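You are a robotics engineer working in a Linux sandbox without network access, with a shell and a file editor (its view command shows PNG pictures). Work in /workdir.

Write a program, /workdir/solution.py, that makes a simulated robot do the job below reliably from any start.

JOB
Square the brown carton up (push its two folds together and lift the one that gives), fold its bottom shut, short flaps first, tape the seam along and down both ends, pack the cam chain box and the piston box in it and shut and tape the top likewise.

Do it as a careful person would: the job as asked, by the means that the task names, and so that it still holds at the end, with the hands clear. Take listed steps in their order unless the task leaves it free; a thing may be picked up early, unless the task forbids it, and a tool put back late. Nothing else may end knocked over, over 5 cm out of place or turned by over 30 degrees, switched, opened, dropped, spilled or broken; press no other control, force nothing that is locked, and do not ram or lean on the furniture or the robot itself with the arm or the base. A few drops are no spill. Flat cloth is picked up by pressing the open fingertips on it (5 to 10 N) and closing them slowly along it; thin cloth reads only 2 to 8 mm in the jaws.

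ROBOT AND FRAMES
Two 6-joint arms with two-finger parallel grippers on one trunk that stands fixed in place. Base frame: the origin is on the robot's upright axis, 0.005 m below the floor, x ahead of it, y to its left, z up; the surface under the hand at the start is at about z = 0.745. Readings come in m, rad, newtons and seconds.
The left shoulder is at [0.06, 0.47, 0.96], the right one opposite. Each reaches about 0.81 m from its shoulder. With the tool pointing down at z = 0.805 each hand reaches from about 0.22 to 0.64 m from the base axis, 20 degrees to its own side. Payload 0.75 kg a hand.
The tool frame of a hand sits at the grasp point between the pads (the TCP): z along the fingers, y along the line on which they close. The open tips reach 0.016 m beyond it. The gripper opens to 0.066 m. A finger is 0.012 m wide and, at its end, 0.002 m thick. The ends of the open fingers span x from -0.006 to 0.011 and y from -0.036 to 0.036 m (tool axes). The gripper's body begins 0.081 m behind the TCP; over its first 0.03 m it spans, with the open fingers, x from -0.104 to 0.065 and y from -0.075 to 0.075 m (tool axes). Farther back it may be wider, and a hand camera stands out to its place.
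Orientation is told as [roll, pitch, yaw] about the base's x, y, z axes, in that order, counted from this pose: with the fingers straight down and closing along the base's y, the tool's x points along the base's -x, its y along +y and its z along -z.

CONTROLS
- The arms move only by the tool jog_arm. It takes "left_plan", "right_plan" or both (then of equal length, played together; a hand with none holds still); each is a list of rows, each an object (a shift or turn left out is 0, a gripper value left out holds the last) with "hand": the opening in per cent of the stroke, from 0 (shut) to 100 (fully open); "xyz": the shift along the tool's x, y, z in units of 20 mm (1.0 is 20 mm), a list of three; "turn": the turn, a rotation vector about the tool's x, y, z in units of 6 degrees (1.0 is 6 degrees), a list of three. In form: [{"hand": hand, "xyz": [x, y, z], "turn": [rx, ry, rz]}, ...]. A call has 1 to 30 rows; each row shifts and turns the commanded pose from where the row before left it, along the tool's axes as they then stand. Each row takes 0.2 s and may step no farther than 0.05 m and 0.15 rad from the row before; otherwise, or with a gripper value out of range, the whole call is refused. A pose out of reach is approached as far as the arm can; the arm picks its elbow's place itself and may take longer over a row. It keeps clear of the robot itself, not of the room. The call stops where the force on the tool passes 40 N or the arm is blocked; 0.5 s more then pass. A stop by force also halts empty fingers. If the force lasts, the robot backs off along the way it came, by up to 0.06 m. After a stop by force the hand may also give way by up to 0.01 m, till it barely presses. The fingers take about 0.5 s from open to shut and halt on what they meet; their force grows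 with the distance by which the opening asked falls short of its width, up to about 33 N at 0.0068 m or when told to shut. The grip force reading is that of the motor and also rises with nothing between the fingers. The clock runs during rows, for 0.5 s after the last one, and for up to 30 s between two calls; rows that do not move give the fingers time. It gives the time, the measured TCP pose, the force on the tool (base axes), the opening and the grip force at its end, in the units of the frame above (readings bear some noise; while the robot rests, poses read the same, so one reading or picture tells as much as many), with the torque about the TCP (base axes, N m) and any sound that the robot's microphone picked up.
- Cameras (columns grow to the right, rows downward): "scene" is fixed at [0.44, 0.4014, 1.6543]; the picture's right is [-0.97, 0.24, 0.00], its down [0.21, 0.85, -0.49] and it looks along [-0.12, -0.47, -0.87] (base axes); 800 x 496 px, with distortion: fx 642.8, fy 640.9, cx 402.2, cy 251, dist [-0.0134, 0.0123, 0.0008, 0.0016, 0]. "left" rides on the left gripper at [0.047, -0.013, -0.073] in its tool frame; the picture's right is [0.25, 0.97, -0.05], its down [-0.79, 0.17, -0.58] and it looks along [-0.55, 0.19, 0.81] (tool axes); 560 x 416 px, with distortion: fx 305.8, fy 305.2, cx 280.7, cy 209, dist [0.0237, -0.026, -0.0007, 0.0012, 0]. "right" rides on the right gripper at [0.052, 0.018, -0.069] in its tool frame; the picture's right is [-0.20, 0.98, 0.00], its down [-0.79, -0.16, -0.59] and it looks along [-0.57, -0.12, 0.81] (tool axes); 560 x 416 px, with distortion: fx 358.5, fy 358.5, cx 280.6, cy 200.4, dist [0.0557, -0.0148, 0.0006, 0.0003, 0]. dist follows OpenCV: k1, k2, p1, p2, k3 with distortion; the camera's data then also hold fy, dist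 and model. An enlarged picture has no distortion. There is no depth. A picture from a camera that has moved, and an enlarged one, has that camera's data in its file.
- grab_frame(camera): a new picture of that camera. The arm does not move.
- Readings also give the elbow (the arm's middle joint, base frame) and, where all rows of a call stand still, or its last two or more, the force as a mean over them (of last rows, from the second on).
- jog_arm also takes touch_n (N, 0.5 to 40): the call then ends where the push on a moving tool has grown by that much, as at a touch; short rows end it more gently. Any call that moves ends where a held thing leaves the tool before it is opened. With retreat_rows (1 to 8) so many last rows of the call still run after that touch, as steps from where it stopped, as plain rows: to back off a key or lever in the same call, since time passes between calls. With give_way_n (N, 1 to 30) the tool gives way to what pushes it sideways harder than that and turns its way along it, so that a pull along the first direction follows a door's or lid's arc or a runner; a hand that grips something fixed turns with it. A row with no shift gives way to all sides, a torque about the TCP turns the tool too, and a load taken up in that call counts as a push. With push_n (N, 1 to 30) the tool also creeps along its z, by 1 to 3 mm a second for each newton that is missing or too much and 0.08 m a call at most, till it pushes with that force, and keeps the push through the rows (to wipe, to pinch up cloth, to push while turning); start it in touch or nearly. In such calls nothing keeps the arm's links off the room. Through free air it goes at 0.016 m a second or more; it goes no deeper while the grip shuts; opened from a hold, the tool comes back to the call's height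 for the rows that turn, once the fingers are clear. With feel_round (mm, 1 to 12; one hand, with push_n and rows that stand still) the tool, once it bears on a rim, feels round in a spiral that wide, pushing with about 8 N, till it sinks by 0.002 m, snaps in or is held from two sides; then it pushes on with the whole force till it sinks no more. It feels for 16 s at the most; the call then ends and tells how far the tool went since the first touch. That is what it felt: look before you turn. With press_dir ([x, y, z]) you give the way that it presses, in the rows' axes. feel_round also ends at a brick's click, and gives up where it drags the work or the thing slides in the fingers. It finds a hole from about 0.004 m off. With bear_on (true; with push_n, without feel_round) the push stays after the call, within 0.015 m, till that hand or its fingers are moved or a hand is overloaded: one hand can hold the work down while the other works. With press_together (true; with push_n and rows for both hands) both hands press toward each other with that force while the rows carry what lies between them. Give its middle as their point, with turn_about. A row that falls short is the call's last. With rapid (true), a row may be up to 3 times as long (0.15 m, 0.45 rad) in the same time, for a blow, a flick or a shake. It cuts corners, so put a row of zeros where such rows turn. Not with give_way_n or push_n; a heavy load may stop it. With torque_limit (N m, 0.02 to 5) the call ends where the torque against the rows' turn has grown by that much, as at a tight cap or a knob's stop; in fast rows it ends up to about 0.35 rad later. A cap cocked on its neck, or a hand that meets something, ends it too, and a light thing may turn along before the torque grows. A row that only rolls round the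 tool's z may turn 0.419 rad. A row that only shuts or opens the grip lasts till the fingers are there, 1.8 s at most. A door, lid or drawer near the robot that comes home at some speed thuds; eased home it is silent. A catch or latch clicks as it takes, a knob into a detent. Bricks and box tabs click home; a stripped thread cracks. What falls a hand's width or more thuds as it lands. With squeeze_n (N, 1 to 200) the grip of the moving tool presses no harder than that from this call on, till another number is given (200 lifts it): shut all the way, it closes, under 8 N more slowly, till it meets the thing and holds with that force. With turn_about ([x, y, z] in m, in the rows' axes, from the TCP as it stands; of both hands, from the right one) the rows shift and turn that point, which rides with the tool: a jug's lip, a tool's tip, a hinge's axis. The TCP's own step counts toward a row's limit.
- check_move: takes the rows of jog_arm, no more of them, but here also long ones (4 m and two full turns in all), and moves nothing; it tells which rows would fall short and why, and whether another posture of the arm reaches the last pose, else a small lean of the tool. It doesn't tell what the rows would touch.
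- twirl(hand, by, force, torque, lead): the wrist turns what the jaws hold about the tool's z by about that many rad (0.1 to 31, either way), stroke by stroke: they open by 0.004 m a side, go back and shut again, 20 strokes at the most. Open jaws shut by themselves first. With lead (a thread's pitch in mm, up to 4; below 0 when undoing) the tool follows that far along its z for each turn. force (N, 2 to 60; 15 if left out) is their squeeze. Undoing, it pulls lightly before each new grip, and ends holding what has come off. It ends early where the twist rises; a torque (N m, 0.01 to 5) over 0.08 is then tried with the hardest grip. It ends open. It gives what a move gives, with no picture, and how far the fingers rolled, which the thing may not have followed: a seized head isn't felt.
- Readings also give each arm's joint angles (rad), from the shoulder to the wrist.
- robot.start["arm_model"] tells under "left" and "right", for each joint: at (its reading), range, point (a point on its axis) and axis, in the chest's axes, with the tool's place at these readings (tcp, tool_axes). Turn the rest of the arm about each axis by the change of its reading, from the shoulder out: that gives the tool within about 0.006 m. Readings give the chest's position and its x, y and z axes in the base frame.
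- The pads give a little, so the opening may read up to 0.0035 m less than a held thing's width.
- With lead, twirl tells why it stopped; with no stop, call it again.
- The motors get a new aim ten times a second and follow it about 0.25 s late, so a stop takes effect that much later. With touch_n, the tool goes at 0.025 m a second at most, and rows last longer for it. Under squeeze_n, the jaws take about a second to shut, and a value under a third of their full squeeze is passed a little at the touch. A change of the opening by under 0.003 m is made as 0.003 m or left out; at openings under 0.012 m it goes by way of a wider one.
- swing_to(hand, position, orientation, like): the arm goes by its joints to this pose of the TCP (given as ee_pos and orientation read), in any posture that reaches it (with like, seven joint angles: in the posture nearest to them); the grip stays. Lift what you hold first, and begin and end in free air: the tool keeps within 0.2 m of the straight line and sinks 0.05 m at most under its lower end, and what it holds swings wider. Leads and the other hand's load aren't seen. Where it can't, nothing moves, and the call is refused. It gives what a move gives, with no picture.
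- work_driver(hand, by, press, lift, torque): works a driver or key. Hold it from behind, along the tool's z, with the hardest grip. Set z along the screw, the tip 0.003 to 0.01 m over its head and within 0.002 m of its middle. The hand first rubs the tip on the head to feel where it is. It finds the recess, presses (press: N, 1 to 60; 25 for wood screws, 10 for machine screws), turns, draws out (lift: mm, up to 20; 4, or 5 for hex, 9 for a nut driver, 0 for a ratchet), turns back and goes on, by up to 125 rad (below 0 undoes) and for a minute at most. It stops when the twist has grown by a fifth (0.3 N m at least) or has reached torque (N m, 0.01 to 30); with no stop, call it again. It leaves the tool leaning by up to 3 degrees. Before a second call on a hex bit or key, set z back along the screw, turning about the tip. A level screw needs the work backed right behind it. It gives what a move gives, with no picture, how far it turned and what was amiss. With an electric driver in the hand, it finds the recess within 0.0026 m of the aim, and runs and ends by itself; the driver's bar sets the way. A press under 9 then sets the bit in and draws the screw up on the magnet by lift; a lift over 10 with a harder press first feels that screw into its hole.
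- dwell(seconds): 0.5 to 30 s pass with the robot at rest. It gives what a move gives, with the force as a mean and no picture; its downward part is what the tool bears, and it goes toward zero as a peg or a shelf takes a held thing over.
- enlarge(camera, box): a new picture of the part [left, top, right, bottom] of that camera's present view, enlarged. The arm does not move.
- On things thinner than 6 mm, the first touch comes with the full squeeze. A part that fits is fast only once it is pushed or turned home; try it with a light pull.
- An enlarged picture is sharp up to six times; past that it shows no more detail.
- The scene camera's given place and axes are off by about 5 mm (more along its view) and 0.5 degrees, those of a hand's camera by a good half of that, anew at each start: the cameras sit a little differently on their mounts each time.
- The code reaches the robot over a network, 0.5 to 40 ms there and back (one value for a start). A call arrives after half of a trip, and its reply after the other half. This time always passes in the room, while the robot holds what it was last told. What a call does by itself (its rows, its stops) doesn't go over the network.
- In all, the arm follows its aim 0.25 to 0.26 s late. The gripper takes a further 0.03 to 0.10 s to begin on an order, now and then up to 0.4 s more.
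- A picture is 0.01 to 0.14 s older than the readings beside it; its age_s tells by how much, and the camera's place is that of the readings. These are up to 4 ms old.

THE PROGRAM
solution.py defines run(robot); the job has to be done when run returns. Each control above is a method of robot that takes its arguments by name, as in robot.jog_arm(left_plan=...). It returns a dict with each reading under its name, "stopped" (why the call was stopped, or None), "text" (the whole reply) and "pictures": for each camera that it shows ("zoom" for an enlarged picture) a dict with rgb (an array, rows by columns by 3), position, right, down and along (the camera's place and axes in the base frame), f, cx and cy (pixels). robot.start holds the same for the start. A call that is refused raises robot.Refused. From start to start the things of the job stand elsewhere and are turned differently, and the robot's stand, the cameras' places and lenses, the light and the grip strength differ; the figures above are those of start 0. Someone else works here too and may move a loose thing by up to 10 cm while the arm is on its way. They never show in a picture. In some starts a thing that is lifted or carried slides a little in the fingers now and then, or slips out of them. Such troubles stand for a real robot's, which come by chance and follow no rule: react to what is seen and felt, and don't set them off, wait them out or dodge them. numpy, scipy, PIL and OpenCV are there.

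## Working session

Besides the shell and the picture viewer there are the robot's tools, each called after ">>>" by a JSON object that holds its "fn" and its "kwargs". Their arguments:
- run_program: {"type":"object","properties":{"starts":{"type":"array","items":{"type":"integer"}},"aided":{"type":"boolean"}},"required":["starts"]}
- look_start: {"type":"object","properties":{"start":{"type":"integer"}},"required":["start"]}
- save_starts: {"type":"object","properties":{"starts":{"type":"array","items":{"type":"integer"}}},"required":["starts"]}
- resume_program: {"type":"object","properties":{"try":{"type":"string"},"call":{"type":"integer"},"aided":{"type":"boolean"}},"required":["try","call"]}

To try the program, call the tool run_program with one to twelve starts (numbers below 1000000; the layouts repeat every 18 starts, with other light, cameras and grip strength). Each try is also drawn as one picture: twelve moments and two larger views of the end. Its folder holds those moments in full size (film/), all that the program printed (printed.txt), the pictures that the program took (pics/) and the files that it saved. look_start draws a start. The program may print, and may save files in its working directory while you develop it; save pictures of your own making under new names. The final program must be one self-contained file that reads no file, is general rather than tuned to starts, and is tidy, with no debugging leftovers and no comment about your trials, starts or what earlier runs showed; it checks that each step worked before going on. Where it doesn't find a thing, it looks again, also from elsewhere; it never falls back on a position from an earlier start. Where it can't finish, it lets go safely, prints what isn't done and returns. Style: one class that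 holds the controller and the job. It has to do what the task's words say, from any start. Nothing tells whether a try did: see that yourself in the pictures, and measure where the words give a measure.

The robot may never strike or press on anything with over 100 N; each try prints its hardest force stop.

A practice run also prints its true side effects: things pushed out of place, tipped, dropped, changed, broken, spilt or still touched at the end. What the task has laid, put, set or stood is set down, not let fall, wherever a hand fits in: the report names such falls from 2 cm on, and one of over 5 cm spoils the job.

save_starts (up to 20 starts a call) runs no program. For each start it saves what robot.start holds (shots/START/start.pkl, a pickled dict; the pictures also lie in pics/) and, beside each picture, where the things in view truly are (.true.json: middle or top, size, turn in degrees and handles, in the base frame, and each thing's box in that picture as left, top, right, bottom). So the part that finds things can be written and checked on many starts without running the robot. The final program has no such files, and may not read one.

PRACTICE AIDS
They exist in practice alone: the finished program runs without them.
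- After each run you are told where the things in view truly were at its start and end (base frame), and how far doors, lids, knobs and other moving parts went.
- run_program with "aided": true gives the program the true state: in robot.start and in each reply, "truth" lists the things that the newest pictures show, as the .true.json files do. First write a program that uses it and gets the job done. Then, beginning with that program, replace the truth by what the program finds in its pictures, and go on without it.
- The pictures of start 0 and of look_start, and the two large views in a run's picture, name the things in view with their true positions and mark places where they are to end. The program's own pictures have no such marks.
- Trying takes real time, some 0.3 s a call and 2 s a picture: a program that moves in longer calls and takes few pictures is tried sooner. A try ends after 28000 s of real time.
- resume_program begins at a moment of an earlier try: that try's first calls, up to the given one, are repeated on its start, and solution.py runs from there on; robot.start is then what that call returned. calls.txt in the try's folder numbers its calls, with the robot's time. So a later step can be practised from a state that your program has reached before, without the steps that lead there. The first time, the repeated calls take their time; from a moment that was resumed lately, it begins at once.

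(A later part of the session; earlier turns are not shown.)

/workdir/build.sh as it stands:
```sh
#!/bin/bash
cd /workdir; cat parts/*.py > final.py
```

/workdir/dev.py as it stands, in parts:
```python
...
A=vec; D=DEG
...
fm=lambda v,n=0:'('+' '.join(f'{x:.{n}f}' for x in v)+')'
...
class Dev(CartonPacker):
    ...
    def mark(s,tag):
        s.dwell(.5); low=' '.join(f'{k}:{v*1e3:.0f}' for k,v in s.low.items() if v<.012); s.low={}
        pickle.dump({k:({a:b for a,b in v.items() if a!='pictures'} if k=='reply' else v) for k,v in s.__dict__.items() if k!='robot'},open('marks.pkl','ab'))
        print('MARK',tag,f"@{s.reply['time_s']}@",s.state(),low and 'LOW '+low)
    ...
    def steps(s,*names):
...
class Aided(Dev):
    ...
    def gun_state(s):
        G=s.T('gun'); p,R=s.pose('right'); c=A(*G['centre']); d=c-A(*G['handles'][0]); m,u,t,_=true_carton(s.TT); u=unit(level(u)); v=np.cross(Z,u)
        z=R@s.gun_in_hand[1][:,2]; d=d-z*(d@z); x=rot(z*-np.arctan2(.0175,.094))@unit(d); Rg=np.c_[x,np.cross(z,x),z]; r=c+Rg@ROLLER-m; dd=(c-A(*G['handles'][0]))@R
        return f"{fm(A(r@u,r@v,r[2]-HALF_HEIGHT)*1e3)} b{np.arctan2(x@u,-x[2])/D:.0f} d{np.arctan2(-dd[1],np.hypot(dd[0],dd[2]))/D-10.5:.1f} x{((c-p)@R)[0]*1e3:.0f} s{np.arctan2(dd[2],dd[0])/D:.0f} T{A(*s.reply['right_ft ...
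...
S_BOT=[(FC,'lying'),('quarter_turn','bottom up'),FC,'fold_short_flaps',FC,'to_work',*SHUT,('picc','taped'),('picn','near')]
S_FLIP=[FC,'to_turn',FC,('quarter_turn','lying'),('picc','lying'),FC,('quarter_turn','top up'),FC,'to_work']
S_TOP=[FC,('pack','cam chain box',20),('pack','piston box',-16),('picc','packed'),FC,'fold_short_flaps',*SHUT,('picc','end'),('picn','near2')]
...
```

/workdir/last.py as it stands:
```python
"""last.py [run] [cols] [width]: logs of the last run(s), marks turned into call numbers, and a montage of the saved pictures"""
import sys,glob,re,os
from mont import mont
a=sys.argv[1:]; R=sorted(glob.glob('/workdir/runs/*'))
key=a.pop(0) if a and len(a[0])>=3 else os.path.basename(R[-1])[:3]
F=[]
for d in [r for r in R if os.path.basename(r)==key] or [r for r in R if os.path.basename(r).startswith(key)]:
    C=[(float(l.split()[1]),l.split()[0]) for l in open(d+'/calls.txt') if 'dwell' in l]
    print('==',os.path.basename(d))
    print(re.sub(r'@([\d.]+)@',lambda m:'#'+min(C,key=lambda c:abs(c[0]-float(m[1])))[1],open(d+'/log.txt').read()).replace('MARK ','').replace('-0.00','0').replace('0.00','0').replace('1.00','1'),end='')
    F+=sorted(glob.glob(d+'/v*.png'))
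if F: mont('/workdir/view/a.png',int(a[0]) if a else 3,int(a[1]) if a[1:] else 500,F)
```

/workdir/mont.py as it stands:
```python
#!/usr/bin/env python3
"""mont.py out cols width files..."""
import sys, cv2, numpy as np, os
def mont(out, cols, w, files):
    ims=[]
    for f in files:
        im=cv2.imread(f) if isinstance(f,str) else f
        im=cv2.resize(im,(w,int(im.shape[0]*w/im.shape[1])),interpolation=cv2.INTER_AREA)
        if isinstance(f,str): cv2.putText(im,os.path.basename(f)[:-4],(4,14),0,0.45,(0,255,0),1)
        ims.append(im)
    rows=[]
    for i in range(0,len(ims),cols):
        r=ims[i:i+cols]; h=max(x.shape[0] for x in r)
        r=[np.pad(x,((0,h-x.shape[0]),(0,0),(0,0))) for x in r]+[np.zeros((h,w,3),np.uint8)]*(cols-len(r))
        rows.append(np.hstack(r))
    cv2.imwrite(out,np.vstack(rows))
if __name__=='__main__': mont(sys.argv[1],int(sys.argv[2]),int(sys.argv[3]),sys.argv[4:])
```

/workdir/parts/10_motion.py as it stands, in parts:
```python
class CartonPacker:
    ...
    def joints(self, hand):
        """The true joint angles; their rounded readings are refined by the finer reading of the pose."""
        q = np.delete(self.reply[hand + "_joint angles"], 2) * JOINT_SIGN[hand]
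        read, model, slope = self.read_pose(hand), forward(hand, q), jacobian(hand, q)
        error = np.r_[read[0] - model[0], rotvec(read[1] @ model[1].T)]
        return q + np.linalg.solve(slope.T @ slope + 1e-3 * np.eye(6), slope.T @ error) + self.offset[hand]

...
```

>>> {"fn": "resume_program", "kwargs": {"try": "056_start14", "call": 271, "aided": true}}

```text
start 14: the program ran to its end; ended at 871 s after 36 calls; force stops 1, the hardest at 40 N; side effects: parts carton front top is still touched; carton gun is still touched; picture: runs/062_start14/film.png
truly, at the start (base frame, m): brown carton middle [0.39, -0.14, 0.749], turned -87.0 degrees; cam chain box middle [0.37, 0.198, 0.761], turned -102.0 degrees; brown carton inside top [0.346, -0.142, 0.836], turned -87.0 degrees; piston box middle [0.479, 0.224, 0.773], turned -32.0 degrees; brown carton left wall middle [0.389, -0.105, 0.756], turned to 2.0 degrees (shut 90.0, open 0.0); brown carton left bottom flap middle [0.299, -0.109, 0.756], turned to 0.0 degrees (shut 90.0, open 0.0); brown carton front bottom flap middle [0.297, -0.145, 0.749], turned to 0.0 degrees (shut 90.0, open 0.0); brown carton left top flap middle [0.479, -0.101, 0.756], turned to 0.0 degrees (shut 90.0, open 0.0); brown carton front top flap middle [0.484, -0.136, 0.749], turned to 0.0 degrees (shut 90.0, open 0.0); brown carton back wall middle [0.398, -0.31, 0.759], turned to 178.0 degrees (shut 90.0, open 0.0); brown carton back bottom flap middle [0.305, -0.314, 0.759], turned to 0.0 degrees (shut 90.0, open 0.0); brown carton back top flap middle [0.492, -0.306, 0.759], turned to 0.0 degrees (shut 90.0, open 0.0); brown carton right wall middle [0.4, -0.345, 0.752], turned to 2.0 degrees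 (shut 90.0, open 0.0); brown carton right bottom flap middle [0.31, -0.349, 0.752], turned to -0.0 degrees (shut 90.0, open 0.0); brown carton right top flap middle [0.49, -0.341, 0.752], turned to -0.0 degrees (shut 90.0, open 0.0); red tape gun middle [0.438, -0.503, 0.776], turned -14.0 degrees
truly, at the end (base frame, m): brown carton middle [0.445, 0.025, 0.8], turned -51.0 degrees; brown carton front top flap middle [0.411, -0.002, 0.85], turned to 90.3 degrees (shut 90.0, open 0.0); red tape gun middle [0.246, 0.165, 0.889], turned -55.0 degrees; brown carton right top flap middle [0.428, -0.094, 0.846], turned to 90.5 degrees (shut 90.0, open 0.0); brown carton back top flap middle [0.348, -0.063, 0.85], turned to 90.2 degrees (shut 90.0, open 0.0); brown carton right wall middle [0.457, -0.127, 0.8], turned to 87.8 degrees (shut 90.0, open 0.0); brown carton left top flap middle [0.331, 0.029, 0.845], turned to 92.0 degrees (shut 90.0, open 0.0); brown carton back wall middle [0.315, -0.09, 0.8], turned to 92.2 degrees (shut 90.0, open 0.0); brown carton left wall middle [0.302, 0.061, 0.8], turned to 87.8 degrees (shut 90.0, open 0.0); carton leaflet middle [0.775, -0.204, 0.88], turned -101.0 degrees
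truly, parts that move: brown carton left wall turns from 90 (shut) to 0 (open) degrees: 2 at the start, 2 to 87.8 on the way, 87.8 at the end; brown carton left bottom flap turns from 90 (shut) to 0 (open) degrees: 0 at the start, 0 to 0 on the way, 0 at the end; brown carton front bottom flap turns from 90 (shut) to 0 (open) degrees: 0 at the start, 0 to 0 on the way, 0 at the end; brown carton left top flap turns from 90 (shut) to 0 (open) degrees: 0 at the start, 0 to 92 on the way, 92 at the end; brown carton front top flap turns from 90 (shut) to 0 (open) degrees: 0 at the start, 0 to 90.3 on the way, 90.3 at the end; brown carton back wall turns from 90 (shut) to 0 (open) degrees: 178 at the start, 92.2 to 178 on the way, 92.2 at the end; brown carton back bottom flap turns from 90 (shut) to 0 (open) degrees: 0 at the start, 0 to 0 on the way, 0 at the end; brown carton back top flap turns from 90 (shut) to 0 (open) degrees: 0 at the start, 0 to 90.3 on the way, 90.2 at the end
```

```bash
cd /workdir && python3 last.py 062 3 520 | sed -n '28,60p'
```

```text
   54 (-138 4 -16) b64 d-1.5 x53 s2 T0.86 o21.8   r(-9 -2 2)24N  
   55 (-137 4 -19) b64 d-2.5 x54 s2 T1.01 o22.1   r(-9 -3 2)25N  r
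   56 (-137 4 -20) b64 d-4.9 x55 s1 T0.86 o22.6   r(-11 -3 5)21N  
   57 (-137 -6 -51) b66 d-7.7 x55 s2 T0.87 o23.2   r(-13 -7 1)4N t[92 90 90 90] rr
FAIL tape_seam a move was stopped (stopped in row 11 (right hand): the force on the tool passed its limit at 40 N (the readings are from after the stop); the commanded pose is now the measured one) [786, 366, 66, 363, 142, 64, 330]
   l(0 0 0)3N r(-0 -0 -0)11N  
```

```bash
cd /workdir && cat > solution.py <<'E'
import sys; sys.path.insert(0,'/workdir')
from dev import *
class T(Aided):
    def lay_tape(s,start,end,facing,lean,force):
        super().lay_tape(start,end,facing,lean,force)
        if facing==90 and not s.DRY: s.mark('laid'); s.single=True
    single=False; k=0
    def play(s,paths,grip=None):
        if not s.single or s.k>26: return super().play(paths,grip)
        zig=final.by_turns; P=list(zig([s.goal['right'],*paths['right']])); final.by_turns=lambda p:p[1:]
        for q in P:
            dq=q-s.goal['right']; super().play({'right':[q]}); s.k+=1
            if s.k<=26: print(s.k,fm(dq[1:3]*1e3),fm(A(*s.reply['right_wrist_force'])),fm((s.joints('right')-q)[1:3]*1e3),*s.gun_state().split()[:5],s.snd); s.snd=''
        final.by_turns=zig; s.verbose=True
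def run(robot):
    c=T(robot)
    c.steps(*S_BOT,*S_FLIP,*S_TOP)
E
python3 dry.py 056 271
```

```text
 tape_seam  r.arm:4 r.Fm:7; put_gun_back  r.table:-19 r.gun:-26;dry ok
```

>>> {"fn": "resume_program", "kwargs": {"try": "056_start14", "call": 271, "aided": true}}

```text
start 14: the program ran to its end; ended at 875 s after 37 calls; force stops 1, the hardest at 40 N; side effects: parts carton front top is still touched; carton gun is still touched; picture: runs/063_start14/film.png
truly, at the start (base frame, m): brown carton middle [0.39, -0.14, 0.749], turned -87.0 degrees; cam chain box middle [0.37, 0.198, 0.761], turned -102.0 degrees; brown carton inside top [0.346, -0.142, 0.836], turned -87.0 degrees; piston box middle [0.479, 0.224, 0.773], turned -32.0 degrees; brown carton left wall middle [0.389, -0.105, 0.756], turned to 2.0 degrees (shut 90.0, open 0.0); brown carton left bottom flap middle [0.299, -0.109, 0.756], turned to 0.0 degrees (shut 90.0, open 0.0); brown carton front bottom flap middle [0.297, -0.145, 0.749], turned to 0.0 degrees (shut 90.0, open 0.0); brown carton left top flap middle [0.479, -0.101, 0.756], turned to 0.0 degrees (shut 90.0, open 0.0); brown carton front top flap middle [0.484, -0.136, 0.749], turned to 0.0 degrees (shut 90.0, open 0.0); brown carton back wall middle [0.398, -0.31, 0.759], turned to 178.0 degrees (shut 90.0, open 0.0); brown carton back bottom flap middle [0.305, -0.314, 0.759], turned to 0.0 degrees (shut 90.0, open 0.0); brown carton back top flap middle [0.492, -0.306, 0.759], turned to 0.0 degrees (shut 90.0, open 0.0); brown carton right wall middle [0.4, -0.345, 0.752], turned to 2.0 degrees (shut 90.0, open 0.0); brown carton right bottom flap middle [0.31, -0.349, 0.752], turned to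 -0.0 degrees (shut 90.0, open 0.0); brown carton right top flap middle [0.49, -0.341, 0.752], turned to -0.0 degrees (shut 90.0, open 0.0); red tape gun middle [0.438, -0.503, 0.776], turned -14.0 degrees
truly, at the end (base frame, m): brown carton middle [0.445, 0.025, 0.8], turned -51.0 degrees; brown carton front top flap middle [0.411, -0.002, 0.85], turned to 90.3 degrees (shut 90.0, open 0.0); red tape gun middle [0.242, 0.168, 0.883], turned -55.0 degrees; brown carton right top flap middle [0.428, -0.094, 0.846], turned to 90.5 degrees (shut 90.0, open 0.0); brown carton back top flap middle [0.348, -0.063, 0.85], turned to 90.2 degrees (shut 90.0, open 0.0); brown carton right wall middle [0.457, -0.127, 0.8], turned to 87.8 degrees (shut 90.0, open 0.0); brown carton left top flap middle [0.331, 0.029, 0.845], turned to 92.0 degrees (shut 90.0, open 0.0); brown carton back wall middle [0.315, -0.09, 0.8], turned to 92.2 degrees (shut 90.0, open 0.0); brown carton left wall middle [0.302, 0.061, 0.8], turned to 87.8 degrees (shut 90.0, open 0.0); carton leaflet middle [0.775, -0.204, 0.88], turned -101.0 degrees
truly, parts that move: brown carton left wall turns from 90 (shut) to 0 (open) degrees: 2 at the start, 2 to 87.8 on the way, 87.8 at the end; brown carton left bottom flap turns from 90 (shut) to 0 (open) degrees: 0 at the start, 0 to 0 on the way, 0 at the end; brown carton front bottom flap turns from 90 (shut) to 0 (open) degrees: 0 at the start, 0 to 0 on the way, 0 at the end; brown carton left top flap turns from 90 (shut) to 0 (open) degrees: 0 at the start, 0 to 92 on the way, 92 at the end; brown carton front top flap turns from 90 (shut) to 0 (open) degrees: 0 at the start, 0 to 90.3 on the way, 90.3 at the end; brown carton back wall turns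 from 90 (shut) to 0 (open) degrees: 178 at the start, 92.2 to 178 on the way, 92.2 at the end; brown carton back bottom flap turns from 90 (shut) to 0 (open) degrees: 0 at the start, 0 to 0 on the way, 0 at the end; brown carton back top flap turns from 90 (shut) to 0 (open) degrees: 0 at the start, 0 to 90.3 on the way, 90.2 at the end
```

```bash
cd /workdir && python3 last.py 063 3 520
```

```text
== 063_start14
from 056_start14
   grasp (56 -16 -6) 1.7 -16.8 
  769 r(0 0 2)13N (380 -33 800)-50 
  742 r(6 -1 1)7N  r
  742 r(6 -2 3)11N  
  742 r(5 -1 -1)24N  r
  771 r(-2 1 -1)16N  
  774 r(-2 1 -2)18N  
  742 r(-3 0 17)13N  r
  742 r(-3 0 20)10N  
  742 r(0 2 20)14N t[92 91 90 90] r
  742 r(0 3 20)13N  rr
  742 r(1 3 20)15N  rr
  777 l(-1 -1 2)8N  
  778 l(-1 4 -1)17N  
  742 r(1 2 17)14N  r
  742 r(1 2 20)12N  
  742 r(0 2 21)14N  r
  780 l(-1 2 -0)20N  
  781 l(5 -1 21)17N  
  742 r(0 1 17)14N  rr
  742 r(-1 1 21)10N  
  742 r(-0 2 22)15N  r
  783 r(-4 -0 -1)29N  
  742 r(-7 -1 2)28N  
  742 r(-8 -2 2)22N  
  742 r(-9 -3 4)26N  r
  742 r(-11 -4 3)26N t[92 90 90 90] 
  742 r(-12 -7 1)8N  rr
laid #302 w88 b[90? 90? 90? 90?] t[92 90 90 90] (380 -33 800)-50 t(0 0 1) 
FAIL tape_seam a move was stopped (stopped in row 27 (right hand): the force on the tool passed its limit at 40 N (the readings are from after the stop); the commanded pose is now the measured one) [786, 366, 66, 363, 9, 64, 330]
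   l(0 -0 0)5N r(-0 -0 -0)9N  
```

```bash
cd /workdir && ls && wc -l parts/*.py dev.py
```

```text
__pycache__
build.sh
ctl.py
dev.py
dry.py
ed.py
feas.py
final.py
fit.py
full.py
idf.py
idf2.py
job.py
kin.py
last.py
last.sh
lib.py
mont.py
parts
pics
runs
sfm.py
shots
solution.py
start0
tab.py
view
  214 parts/00_head.py
  237 parts/10_motion.py
    8 parts/20_vision.py
  337 parts/30_job.py
  144 dev.py
  940 total
```

```bash
cd /workdir && cat parts/00_head.py parts/10_motion.py parts/20_vision.py
```

```text
"""Squares up a flat carton, shuts and tapes its bottom, packs two boxes and shuts and tapes its top.

Lengths are in metres. A pose is a pair (position, rotation matrix) in the base frame. The carton's
level axes are u (along its seam, toward the robot's right) and v (across it, away from the robot).
A step that fails raises RuntimeError.
"""
import itertools

import cv2
import numpy as np
from scipy.spatial.transform import Rotation

X, Y, Z = np.eye(3)
DEG = np.pi / 180

# The robot
HANDS = ("left", "right")
SIDE = {"left": 1, "right": -1}
OTHER = {"left": "right", "right": "left"}
SHOULDER = {hand: np.array([0.06, 0.47 * SIDE[hand], 0.96]) for hand in HANDS}
JOINT_SIGN = {"left": np.array([-1, 1, 1, -1, 1, -1]), "right": np.ones(6)}
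JOINT_LOW = np.array([-3.054, -1.815, 0.035, -3.054, -1.8326, -3.054])
JOINT_HIGH = np.array([3.054, 1.2217, 3.1067, 3.054, 2.199, 3.054])
UPPER_ARM = np.array([0.0595, 0, 0.3])
FOREARM = 0.3
WRIST_TO_TCP = 0.1997
JOINT_FRICTION = np.array([3.6, 10.8, 5.9, 3.5, 4.8, 5]) * 1e-3  # rad by which an unloaded joint stops short
LOAD_FRICTION = 0.2  # the share of its load that a joint loses to friction
JOINT_SAG = np.array([0, 3.5, 1.95, 9.7, 5.7, 8.6]) * 1e-3  # rad per N m of the arm's own weight
JOINT_STIFFNESS = np.array([123, 135, 200, 30, 68, 25])  # N m per rad
TOOL_DOWN = np.diag([-1.0, 1, -1])
FINGERTIP = np.array([0.003, 0, 0.016])
DECK = (np.array([0, 0, 0.81]), np.eye(3), np.array([0.185, 0.6, 0.025]))

# The carton, measured from the middle of its walls
HALF_LENGTH, HALF_WIDTH, HALF_HEIGHT = 0.1235, 0.0885, 0.0535
LONG_WALL, SHORT_WALL, FLAP = 0.24, 0.17, 0.086
FLAP_REACH = 0.137
BENCH_X = 0.34, 0.395  # how far ahead of the robot it is shut, at least and at most
MIDDLE_HEIGHT = {"flat": 0, "lying": HALF_WIDTH, "bottom up": FLAP_REACH, "top up": HALF_HEIGHT}

# The tape gun, in its own axes: x from the handle to the nose, z up from the plate that it lies on
GUN_HALF = np.array([0.1535, 0.0625, 0.029])
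GUN_GRIP = np.array([-0.048, -0.0175, -0.003])
GUN_TOE = np.array([0.146, -0.058, -0.029])
GUN_IN_TOOL = np.diag([1.0, -1, -1])
ROLL = np.array([0.0365, 0.009, 0])
ROLLER = np.array([0.141, -0.05, 0])
ROLLER_RADIUS = 0.0125
GRIP_STIFFNESS = 25  # N m per rad by which the handle pitches in the jaws

BOXES = {"cam chain box": np.array([0.106, 0.05, 0.027]), "piston box": np.array([0.072, 0.052, 0.05])}


# ---------------------------------------------------------------------------------- geometry
def vec(*values):
    return np.array(values, float)


def norm(a):
    return np.linalg.norm(a, axis=-1)


def unit(a):
    return a / np.linalg.norm(a, axis=-1, keepdims=True)


def rot(vector):
    """The rotation matrix of a rotation vector."""
    return cv2.Rodrigues(np.asarray(vector, float))[0]


def rotvec(matrix):
    return Rotation.from_matrix(matrix).as_rotvec()


def wrap(angle):
    return (angle + np.pi) % (2 * np.pi) - np.pi


def level(a):
    return a * vec(1, 1, 0)


def heading(a):
    return np.arctan2(a[1], a[0])


def toward(a, b, degrees):
    """The direction a, turned by so many degrees toward the direction b at right angles to it."""
    return a * np.cos(degrees * DEG) + b * np.sin(degrees * DEG)


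def frame(z, x):
    """The rotation with this z axis whose x axis is nearest to x."""
    z = unit(z)
    y = unit(np.cross(z, x))
    return np.column_stack([np.cross(y, z), y, z])


def tip_at(point, rotation):
    """The tool pose that has the fingertips at this point."""
    return point - rotation @ FINGERTIP, rotation


def shifted(pose, shift):
    return pose[0] + shift, pose[1]


def between(a, b, count):
    """So many evenly spaced poses after a, the last one being b."""
    turn = rotvec(b[1] @ a[1].T)
    return [(a[0] + (b[0] - a[0]) * t, rot(turn * t) @ a[1]) for t in np.arange(1, count + 1) / count]


def steps_between(a, b, step, turn):
    return int(max(norm(b[0] - a[0]) / step, norm(rotvec(b[1] @ a[1].T)) / turn) - 1e-6) + 1


def block_distance(balls, block):
    """How far each ball (x, y, z, radius) is from a block (middle, rotation, half sizes)."""
    middle, rotation, half = block
    out = abs((balls[:, :3] - middle) @ rotation) - half
    return norm(np.maximum(out, 0)) + np.minimum(out.max(1), 0) - balls[:, 3]


# ---------------------------------------------------------------------------------- arm model
def chain(hand, q):
    """The tool's pose, and a point and the axis of every joint."""
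    turn = rot(Z * q[0])
    upper = turn @ rot(Y * q[1])
    elbow = SHOULDER[hand] + upper @ UPPER_ARM
    fore = upper @ rot(Y * q[2])
    wrist = elbow + FOREARM * fore[:, 2]
    rolled = fore @ rot(Z * q[3])
    tool = rolled @ rot(Y * q[4]) @ rot(Z * q[5])
    points = np.array([SHOULDER[hand], SHOULDER[hand], elbow, wrist, wrist, wrist])
    axes = np.array([Z, turn[:, 1], turn[:, 1], fore[:, 2], rolled[:, 1], tool[:, 2]])
    return (wrist + WRIST_TO_TCP * tool[:, 2], tool), points, axes


def forward(hand, q):
    return chain(hand, q)[0]


def jacobian(hand, q):
    (tcp, _), points, axes = chain(hand, q)
    return np.hstack([np.cross(axes, tcp - points), axes]).T


def inverse(hand, pose):
    """The joint angles that give this pose with the elbow up: one set for each way of the wrist."""
    wrist = pose[0] - WRIST_TO_TCP * pose[1][:, 2] - SHOULDER[hand]
    upper, crook = norm(UPPER_ARM), np.arctan2(UPPER_ARM[0], UPPER_ARM[2])
    cosine = (wrist @ wrist - upper ** 2 - FOREARM ** 2) / (2 * upper * FOREARM)
    if abs(cosine) > 0.99:
        return []
    bend = np.arccos(cosine)
    q1, q3 = heading(wrist), bend + crook
    q2 = np.arctan2(norm(wrist[:2]), wrist[2]) - np.arctan2(FOREARM * np.sin(bend), upper + FOREARM * cosine) - crook
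    rest = (rot(Z * q1) @ rot(Y * (q2 + q3))).T @ pose[1]
    q4, q5, q6 = heading(rest[:, 2]), np.arccos(np.clip(rest[2, 2], -1, 1)), np.arctan2(rest[2, 1], -rest[2, 0])
    return [vec(q1, q2, q3, q4, q5, q6), vec(q1, q2, q3, wrap(q4 + np.pi), -q5, wrap(q6 + np.pi))]


def weight_torque(hand, q):
    """The torque that the arm's own weight puts on each joint."""
    (_, tool), points, axes = chain(hand, q)
    shoulder, elbow, wrist = points[1:4]
    masses = vec(0, 0.8, 0.32, 0.41, 0.115, 0.6)
    places = np.array([shoulder, shoulder + 0.69 * (elbow - shoulder), elbow + 0.35 * (wrist - elbow),
                       elbow + 0.84 * (wrist - elbow), wrist + 0.047 * tool[:, 2], wrist + tool @ vec(-0.025, 0, 0.11)])
    moments = np.array([masses[j:] @ (places[j:] - points[j]) for j in range(6)])
    return (axes * np.cross(moments, -9.81 * Z)).sum(1)


def pressing(hand, pose, force, point=FINGERTIP):
    """The aim with which the soft arm, held at this pose, presses with this force at a point of the tool."""
    give = np.zeros(6)
    for q in inverse(hand, pose)[:1]:
        slope = jacobian(hand, q)
        give = slope @ (slope.T @ np.r_[force, np.cross(pose[1] @ point, force)] / JOINT_STIFFNESS)
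    return pose[0] + give[:3], rot(give[3:]) @ pose[1]


def by_turns(path):
    """The joint angles after the first, with shoulder and elbow taking turns where a stretched arm is drawn in.

    Moved together there under a load, their friction alone reads as the force that stops the arm.
    """
    slack = vec(0, 0.002, 0.002, 0, 0, 0)
    for a, b in zip(path, path[1:]):
        if a[2] > 1.25 or b[2] < a[2] + 0.001 or b[1] > a[1]:
            yield b
            continue
        steps = np.linspace(a, b, int((b - a)[2] / 0.035) + 2)
        for before, after in zip(steps, steps[1:]):
            lifted = np.where(np.arange(6) == 2, before, after)
            yield from (before - slack, lifted - slack, lifted - slack, lifted, after, after)


def gripper_balls(opening):
    """Balls (x, y, z, radius) in the tool's axes that cover the gripper and its cameras."""
    finger = [(-0.001, 0.001, 0.014, 0.002), (0.007, 0.001, 0.014, 0.002), (-0.003, 0.002, 0.003, 0.005),
              (0.007, 0.002, 0.003, 0.005), (-0.007, 0.004, -0.012, 0.007), (0.008, 0.004, -0.012, 0.007),
              (-0.013, 0.006, -0.03, 0.009), (0.011, 0.006, -0.03, 0.009), (-0.019, 0.009, -0.052, 0.012),
              (0.017, 0.009, -0.052, 0.012), (0, 0.009, -0.07, 0.02)]
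    balls = [(x, side * (opening / 2 + y), z, r) for side in (-1, 1) for x, y, z, r in finger]
    balls += [(x, y, -0.096, 0.016) for x in (-0.008, 0.008) for y in np.linspace(-0.062, 0.062, 7)]
    balls += [(-0.02, 0, -0.108, 0.031), (-0.094, 0, -0.112, 0.031), (-0.06, 0, -0.125, 0.016),
              (0.05, -0.012, -0.071, 0.016), (0.05, 0.012, -0.071, 0.016), (0, 0, -0.15, 0.032), (0, 0, -0.2, 0.04)]
    return np.array(balls)


class CartonPacker:
    """The controller of both arms, their cameras, and the job."""

    def __init__(self, robot):
        self.robot = robot
        self.reply = robot.start
        self.sounds = ""
        self.offset = {hand: np.zeros(6) for hand in HANDS}  # true joint angles less their readings
        self.goal = {hand: self.joints(hand) for hand in HANDS}  # where the joints are meant to be
        self.trend = {hand: np.zeros(6) for hand in HANDS}  # which way each joint last went
        self.command = {hand: self.read_pose(hand) for hand in HANDS}
        self.load = {hand: (0, np.zeros(3)) for hand in HANDS}  # mass held and its place in the tool's axes
        self.held = {hand: np.zeros((0, 4)) for hand in HANDS}  # balls that cover what is held
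        self.blocks = {"deck": DECK}  # what the arms keep clear of
        self.random = np.random.default_rng(0)
        self.table = None  # its height
        self.bench_x = None  # how far ahead of the robot the carton is worked on
        self.middle = self.u = self.v = self.posture = None  # the carton
        self.shut = set()  # the postures in which it shows a shut side
        self.gun_home = self.gun_way = self.gun_in_hand = self.handle_width = None
        self.gun_pitch = 0  # by how much the handle has pried the jaws open

    # ------------------------------------------------------------------------------ readings
    def take_reply(self, reply):
        self.reply = reply
        self.sounds += " ".join(line for line in reply["text"].splitlines() if "heard" in line)

    def read_pose(self, hand):
        rotation = Rotation.from_euler("xyz", self.reply[hand + "_orientation"]).as_matrix() @ TOOL_DOWN
        return np.array(self.reply[hand + "_ee_pos"]), rotation

    def joints(self, hand):
        """The true joint angles; their rounded readings are refined by the finer reading of the pose."""
        q = np.delete(self.reply[hand + "_joint angles"], 2) * JOINT_SIGN[hand]
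        read, model, slope = self.read_pose(hand), forward(hand, q), jacobian(hand, q)
        error = np.r_[read[0] - model[0], rotvec(read[1] @ model[1].T)]
        return q + np.linalg.solve(slope.T @ slope + 1e-3 * np.eye(6), slope.T @ error) + self.offset[hand]

    def pose(self, hand):
        return forward(hand, self.joints(hand))

    def aim(self, hand):
        return forward(hand, self.goal[hand])

    def tip(self, hand):
        position, rotation = self.pose(hand)
        return position + rotation @ FINGERTIP

    def lag(self, hand):
        """How far the hand is held off its aim."""
        return self.pose(hand)[0] - self.aim(hand)[0]

    def force(self, hand):
        return norm(self.reply[hand + "_wrist_force"])

    def opening(self, hand):
        return self.reply[hand + "_opening"]

    # ------------------------------------------------------------------------------ motion
    def order(self, hand, q):
        """The joint angles to ask for so that the arm comes to rest at q in spite of friction and weight."""
        self.trend[hand] = np.clip(self.trend[hand] + (q - self.goal[hand]) / 0.001, -1, 1)
        self.goal[hand] = q
        mass, place = self.load[hand]
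        weight = -9.81 * mass * Z
        own = weight_torque(hand, q)
        carried = jacobian(hand, q).T @ np.r_[weight, np.cross(forward(hand, q)[1] @ place, weight)]
        friction = JOINT_FRICTION + LOAD_FRICTION * abs(own + carried) / JOINT_STIFFNESS
        return q - self.offset[hand] + friction * self.trend[hand] - JOINT_SAG * own - carried / JOINT_STIFFNESS

    def swing(self, hand, q):
        """Goes to q by the joints. This also fixes the commanded pose that later rows count from."""
        before = self.goal[hand]
        asked = self.order(hand, q)
        position, rotation = forward(hand, asked)
        try:
            reply = self.robot.swing_to(
                hand=hand, position=position.tolist(), like=np.insert(asked * JOINT_SIGN[hand], 2, 0).tolist(),
                orientation=Rotation.from_matrix(rotation @ TOOL_DOWN).as_euler("xyz").tolist())
        except self.robot.Refused:
            self.goal[hand] = before
            return False
        self.command[hand] = position, rotation
        self.take_reply(reply)
        return not reply["stopped"]

    def anchor(self, hands=HANDS):
        """Makes the place where the hands are their aim."""
        for hand in hands:
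            self.goal[hand], self.trend[hand] = self.joints(hand), np.zeros(6)
            self.command[hand] = self.read_pose(hand)
            self.swing(hand, self.goal[hand])

    def play(self, paths, grip=None):
        """Runs the hands together along equally long lists of joint angles."""
        rows = {hand: [] for hand in paths}
        if list(paths) == ["right"] and self.load["right"][0]:
            paths = {"right": by_turns([self.goal["right"], *paths["right"]])}
        for stage in zip(*paths.values()):
            targets = {hand: forward(hand, self.order(hand, q)) for hand, q in zip(paths, stage)}
            count = max(steps_between(self.command[hand], targets[hand], 0.048, 0.145) for hand in paths)
            for hand in paths:
                for position, rotation in between(self.command[hand], targets[hand], count):
                    last, axes = self.command[hand]
                    rows[hand].append({"xyz": (axes.T @ (position - last) / 0.02).tolist(),
                                       "turn": (rotvec(axes.T @ rotation) / (6 * DEG)).tolist()})
                    self.command[hand] = position, rotation
        if grip is not None:
            for plan in rows.values():
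                plan[0]["hand"] = grip
        for first in range(0, max(map(len, rows.values())), 30):
            self.take_reply(self.robot.jog_arm(**{hand + "_plan": rows[hand][first:first + 30] for hand in paths}))
            reason = self.reply["stopped"]
            if reason:
                self.anchor()
                raise RuntimeError(f"a move was stopped ({reason})")

    def postures(self, hand, pose):
        """The sets of joint angles within the joints' ranges that give this pose."""
        low, high = JOINT_LOW + self.offset[hand] + 0.02, JOINT_HIGH + self.offset[hand] - 0.02
        return [q for q in inverse(hand, pose) if (q > low).all() and (q < high).all()]

    def follow(self, hand, q, poses):
        """The joint angles that lead from q through closely spaced poses, or None if there are none."""
        path = []
        for pose in poses:
            near = [option for option in self.postures(hand, pose) if abs(option - q).max() < 0.8]
            if not near:
                return None
            q = near[0]
            path.append(q)
        return path

    def entries(self, hand, way):
        """The postures at the first of these poses from which the hand can go on through all of them."""
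        poses = [pose for a, b in zip(way, way[1:]) for pose in between(a, b, steps_between(a, b, 0.02, 0.1))]
        return [q for q in self.postures(hand, way[0]) if self.follow(hand, q, poses) is not None]

    def move(self, ways, step=0.02, turn=0.1, grip=None):
        """Moves one hand or both along straight lines through equally long lists of poses."""
        poses = {hand: [self.aim(hand)] for hand in ways}
        for stage in zip(*ways.values()):
            count = max(steps_between(poses[hand][-1], pose, step, turn) for hand, pose in zip(ways, stage))
            for hand, pose in zip(ways, stage):
                poses[hand] += between(poses[hand][-1], pose, count)
        paths = {hand: self.follow(hand, self.goal[hand], poses[hand][1:]) for hand in ways}
        if any(path is None for path in paths.values()):
            raise RuntimeError("a move leads out of reach")
        self.play(paths, grip)

    def move_to(self, hand, *poses, **how):
        self.move({hand: poses}, **how)

    def move_by(self, hand, shift, **how):
        self.move_to(hand, shifted(self.aim(hand), shift), **how)

    def press_down(self, hands, lag, most=0.025):
        """Lowers the hands till each is held so far above its aim by what it rests on."""
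        for _ in range(int(most / 0.002)):
            free = [hand for hand in hands if self.lag(hand)[2] < lag]
            if not free:
                return
            self.move({hand: [shifted(self.aim(hand), -0.002 * Z)] for hand in free})
        raise RuntimeError("there is nothing under the fingers")

    def grip(self, hand, percent, squeeze=200):
        self.take_reply(self.robot.jog_arm(**{hand + "_plan": [{"hand": percent}] + [{}] * 5}, squeeze_n=squeeze))

    def dwell(self, seconds):
        self.take_reply(self.robot.dwell(seconds=seconds))

    # ------------------------------------------------------------------------------ paths through free air
    def arm_balls(self, hand, q):
        """Balls that cover what is held, the gripper and, in the last seven, the forearm."""
        (position, rotation), points, _ = chain(hand, q)
        tool = np.vstack([self.held[hand], gripper_balls(self.opening(hand))])
        forearm = points[2] + np.outer(np.linspace(0, 0.85, 7), points[3] - points[2])
        return np.vstack([np.c_[position + tool[:, :3] @ rotation.T, tool[:, 3]], np.c_[forearm, np.full(7, 0.04)]])

    def clearances(self, hand, q, other_arm):
        """The arm's distance from each block, from the other arm and from its own column and forearm."""
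        balls = self.arm_balls(hand, q)
        tool = balls[:-7]
        gaps = [block_distance(balls, block).min() for block in self.blocks.values()]
        for mine, theirs in ((balls, other_arm), (tool[:-2], balls[-7:-1])):
            gaps.append((norm(mine[:, None, :3] - theirs[:, :3]) - mine[:, None, 3] - theirs[:, 3]).min())
        gaps.append((norm(level(tool[:, :3] - SHOULDER[hand])) - tool[:, 3]).min() - 0.07)
        return np.array(gaps)

    def plan(self, hand, end, margin=0.025):
        """Joint angles between which straight moves lead to the end without touching anything, or None."""
        start, other_arm = self.goal[hand], self.arm_balls(OTHER[hand], self.goal[OTHER[hand]])
        ends = [(q, self.clearances(hand, q, other_arm)) for q in (start, end)]

        def free(q):  # near an end that is itself close to something, less than the margin will do
            needed = np.min([gaps - 0.004 + 0.03 * abs(q - near).max() for near, gaps in ends], axis=0)
            return (self.clearances(hand, q, other_arm) >= np.minimum(needed, margin)).all()

        def linked(a, b):
            shares = self.random.permutation(np.linspace(0, 1, int(abs(b - a).max() / 0.05) + 2))
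            return all(free(a + (b - a) * share) for share in shares)

        def raised(q, spread):
            q = q - vec(0, 0.3, 0.1, 0, 0, 0) * self.random.uniform(0, 2) + self.random.normal(0, spread, 6)
            return np.clip(q, JOINT_LOW + vec(0.2, 0.2, 0.5, 0.2, 0.2, 0.2), JOINT_HIGH - 0.2)

        if linked(start, end):
            return [end]
        for spread in np.linspace(0.05, 0.8, 400):
            a, b = raised(start, spread), raised(end, spread)
            if free(a) and free(b) and linked(start, a) and linked(b, end) and linked(a, b):
                return [a, end] if linked(a, end) else [b, end] if linked(start, b) else [a, b, end]
        return None

    def travel(self, hand, way, grip=None, wrist=0):
        """Goes through free air to the first pose of a way; wrist, if given, is the sign of the wrist's bend."""
        options = [q for q in self.entries(hand, way) if q[4] * wrist >= 0]
        options.sort(key=lambda q: abs(q - self.goal[hand]).sum() + 0.3 * abs(q[3:]).sum())
        corners = next(filter(None, (self.plan(hand, q) for q in options)), None)
        if corners is None:
            raise RuntimeError(f"the {hand} hand has no way to {way[0][0].round(2)}")
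        path = [self.goal[hand]]
        for corner in corners:
            for q in np.linspace(path[-1], corner, int(abs(corner - path[-1]).max()) + 2)[1:]:
                if q[4] * path[-1][4] < 0 or min(abs(q[4]), abs(path[-1][4])) < 0.2:  # rows can't cross a straight wrist
                    self.play({hand: path[1:]})
                    self.swing(hand, q)
                    path = [self.goal[hand]]
                change = abs(q - path[-1])
                path += list(np.linspace(path[-1], q, int(np.ceil(max(change[:3].sum() / 0.09, change[3:].sum() / 0.13))) + 1)[1:])
        self.play({hand: path[1:]})
        if abs(self.joints(hand) - self.goal[hand]).max() > 0.04 and not self.swing(hand, self.goal[hand]):
            self.anchor([hand])
            raise RuntimeError(f"the {hand} hand did not get where it should")
        if grip is not None:
            self.grip(hand, grip)

    def place_carton(self, middle, u, posture=None):
        """Notes where the carton is and how much room it takes."""
        self.middle, self.u, self.v, self.posture = middle, u, np.cross(Z, u), posture or self.posture
        standing = HALF_LENGTH, HALF_WIDTH, HALF_HEIGHT if self.posture in self.shut else FLAP_REACH
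        length, width, top = {"flat": (0.21, FLAP_REACH, 0.014), "lying": (HALF_LENGTH, FLAP_REACH, HALF_WIDTH)}.get(self.posture, standing)
        centre = level(middle) + self.table * Z + (SHORT_WALL / 2 * u if self.posture == "flat" else 0)
        self.blocks["carton"] = centre, rot(Z * heading(u)), vec(length, width, middle[2] + top - self.table)
```

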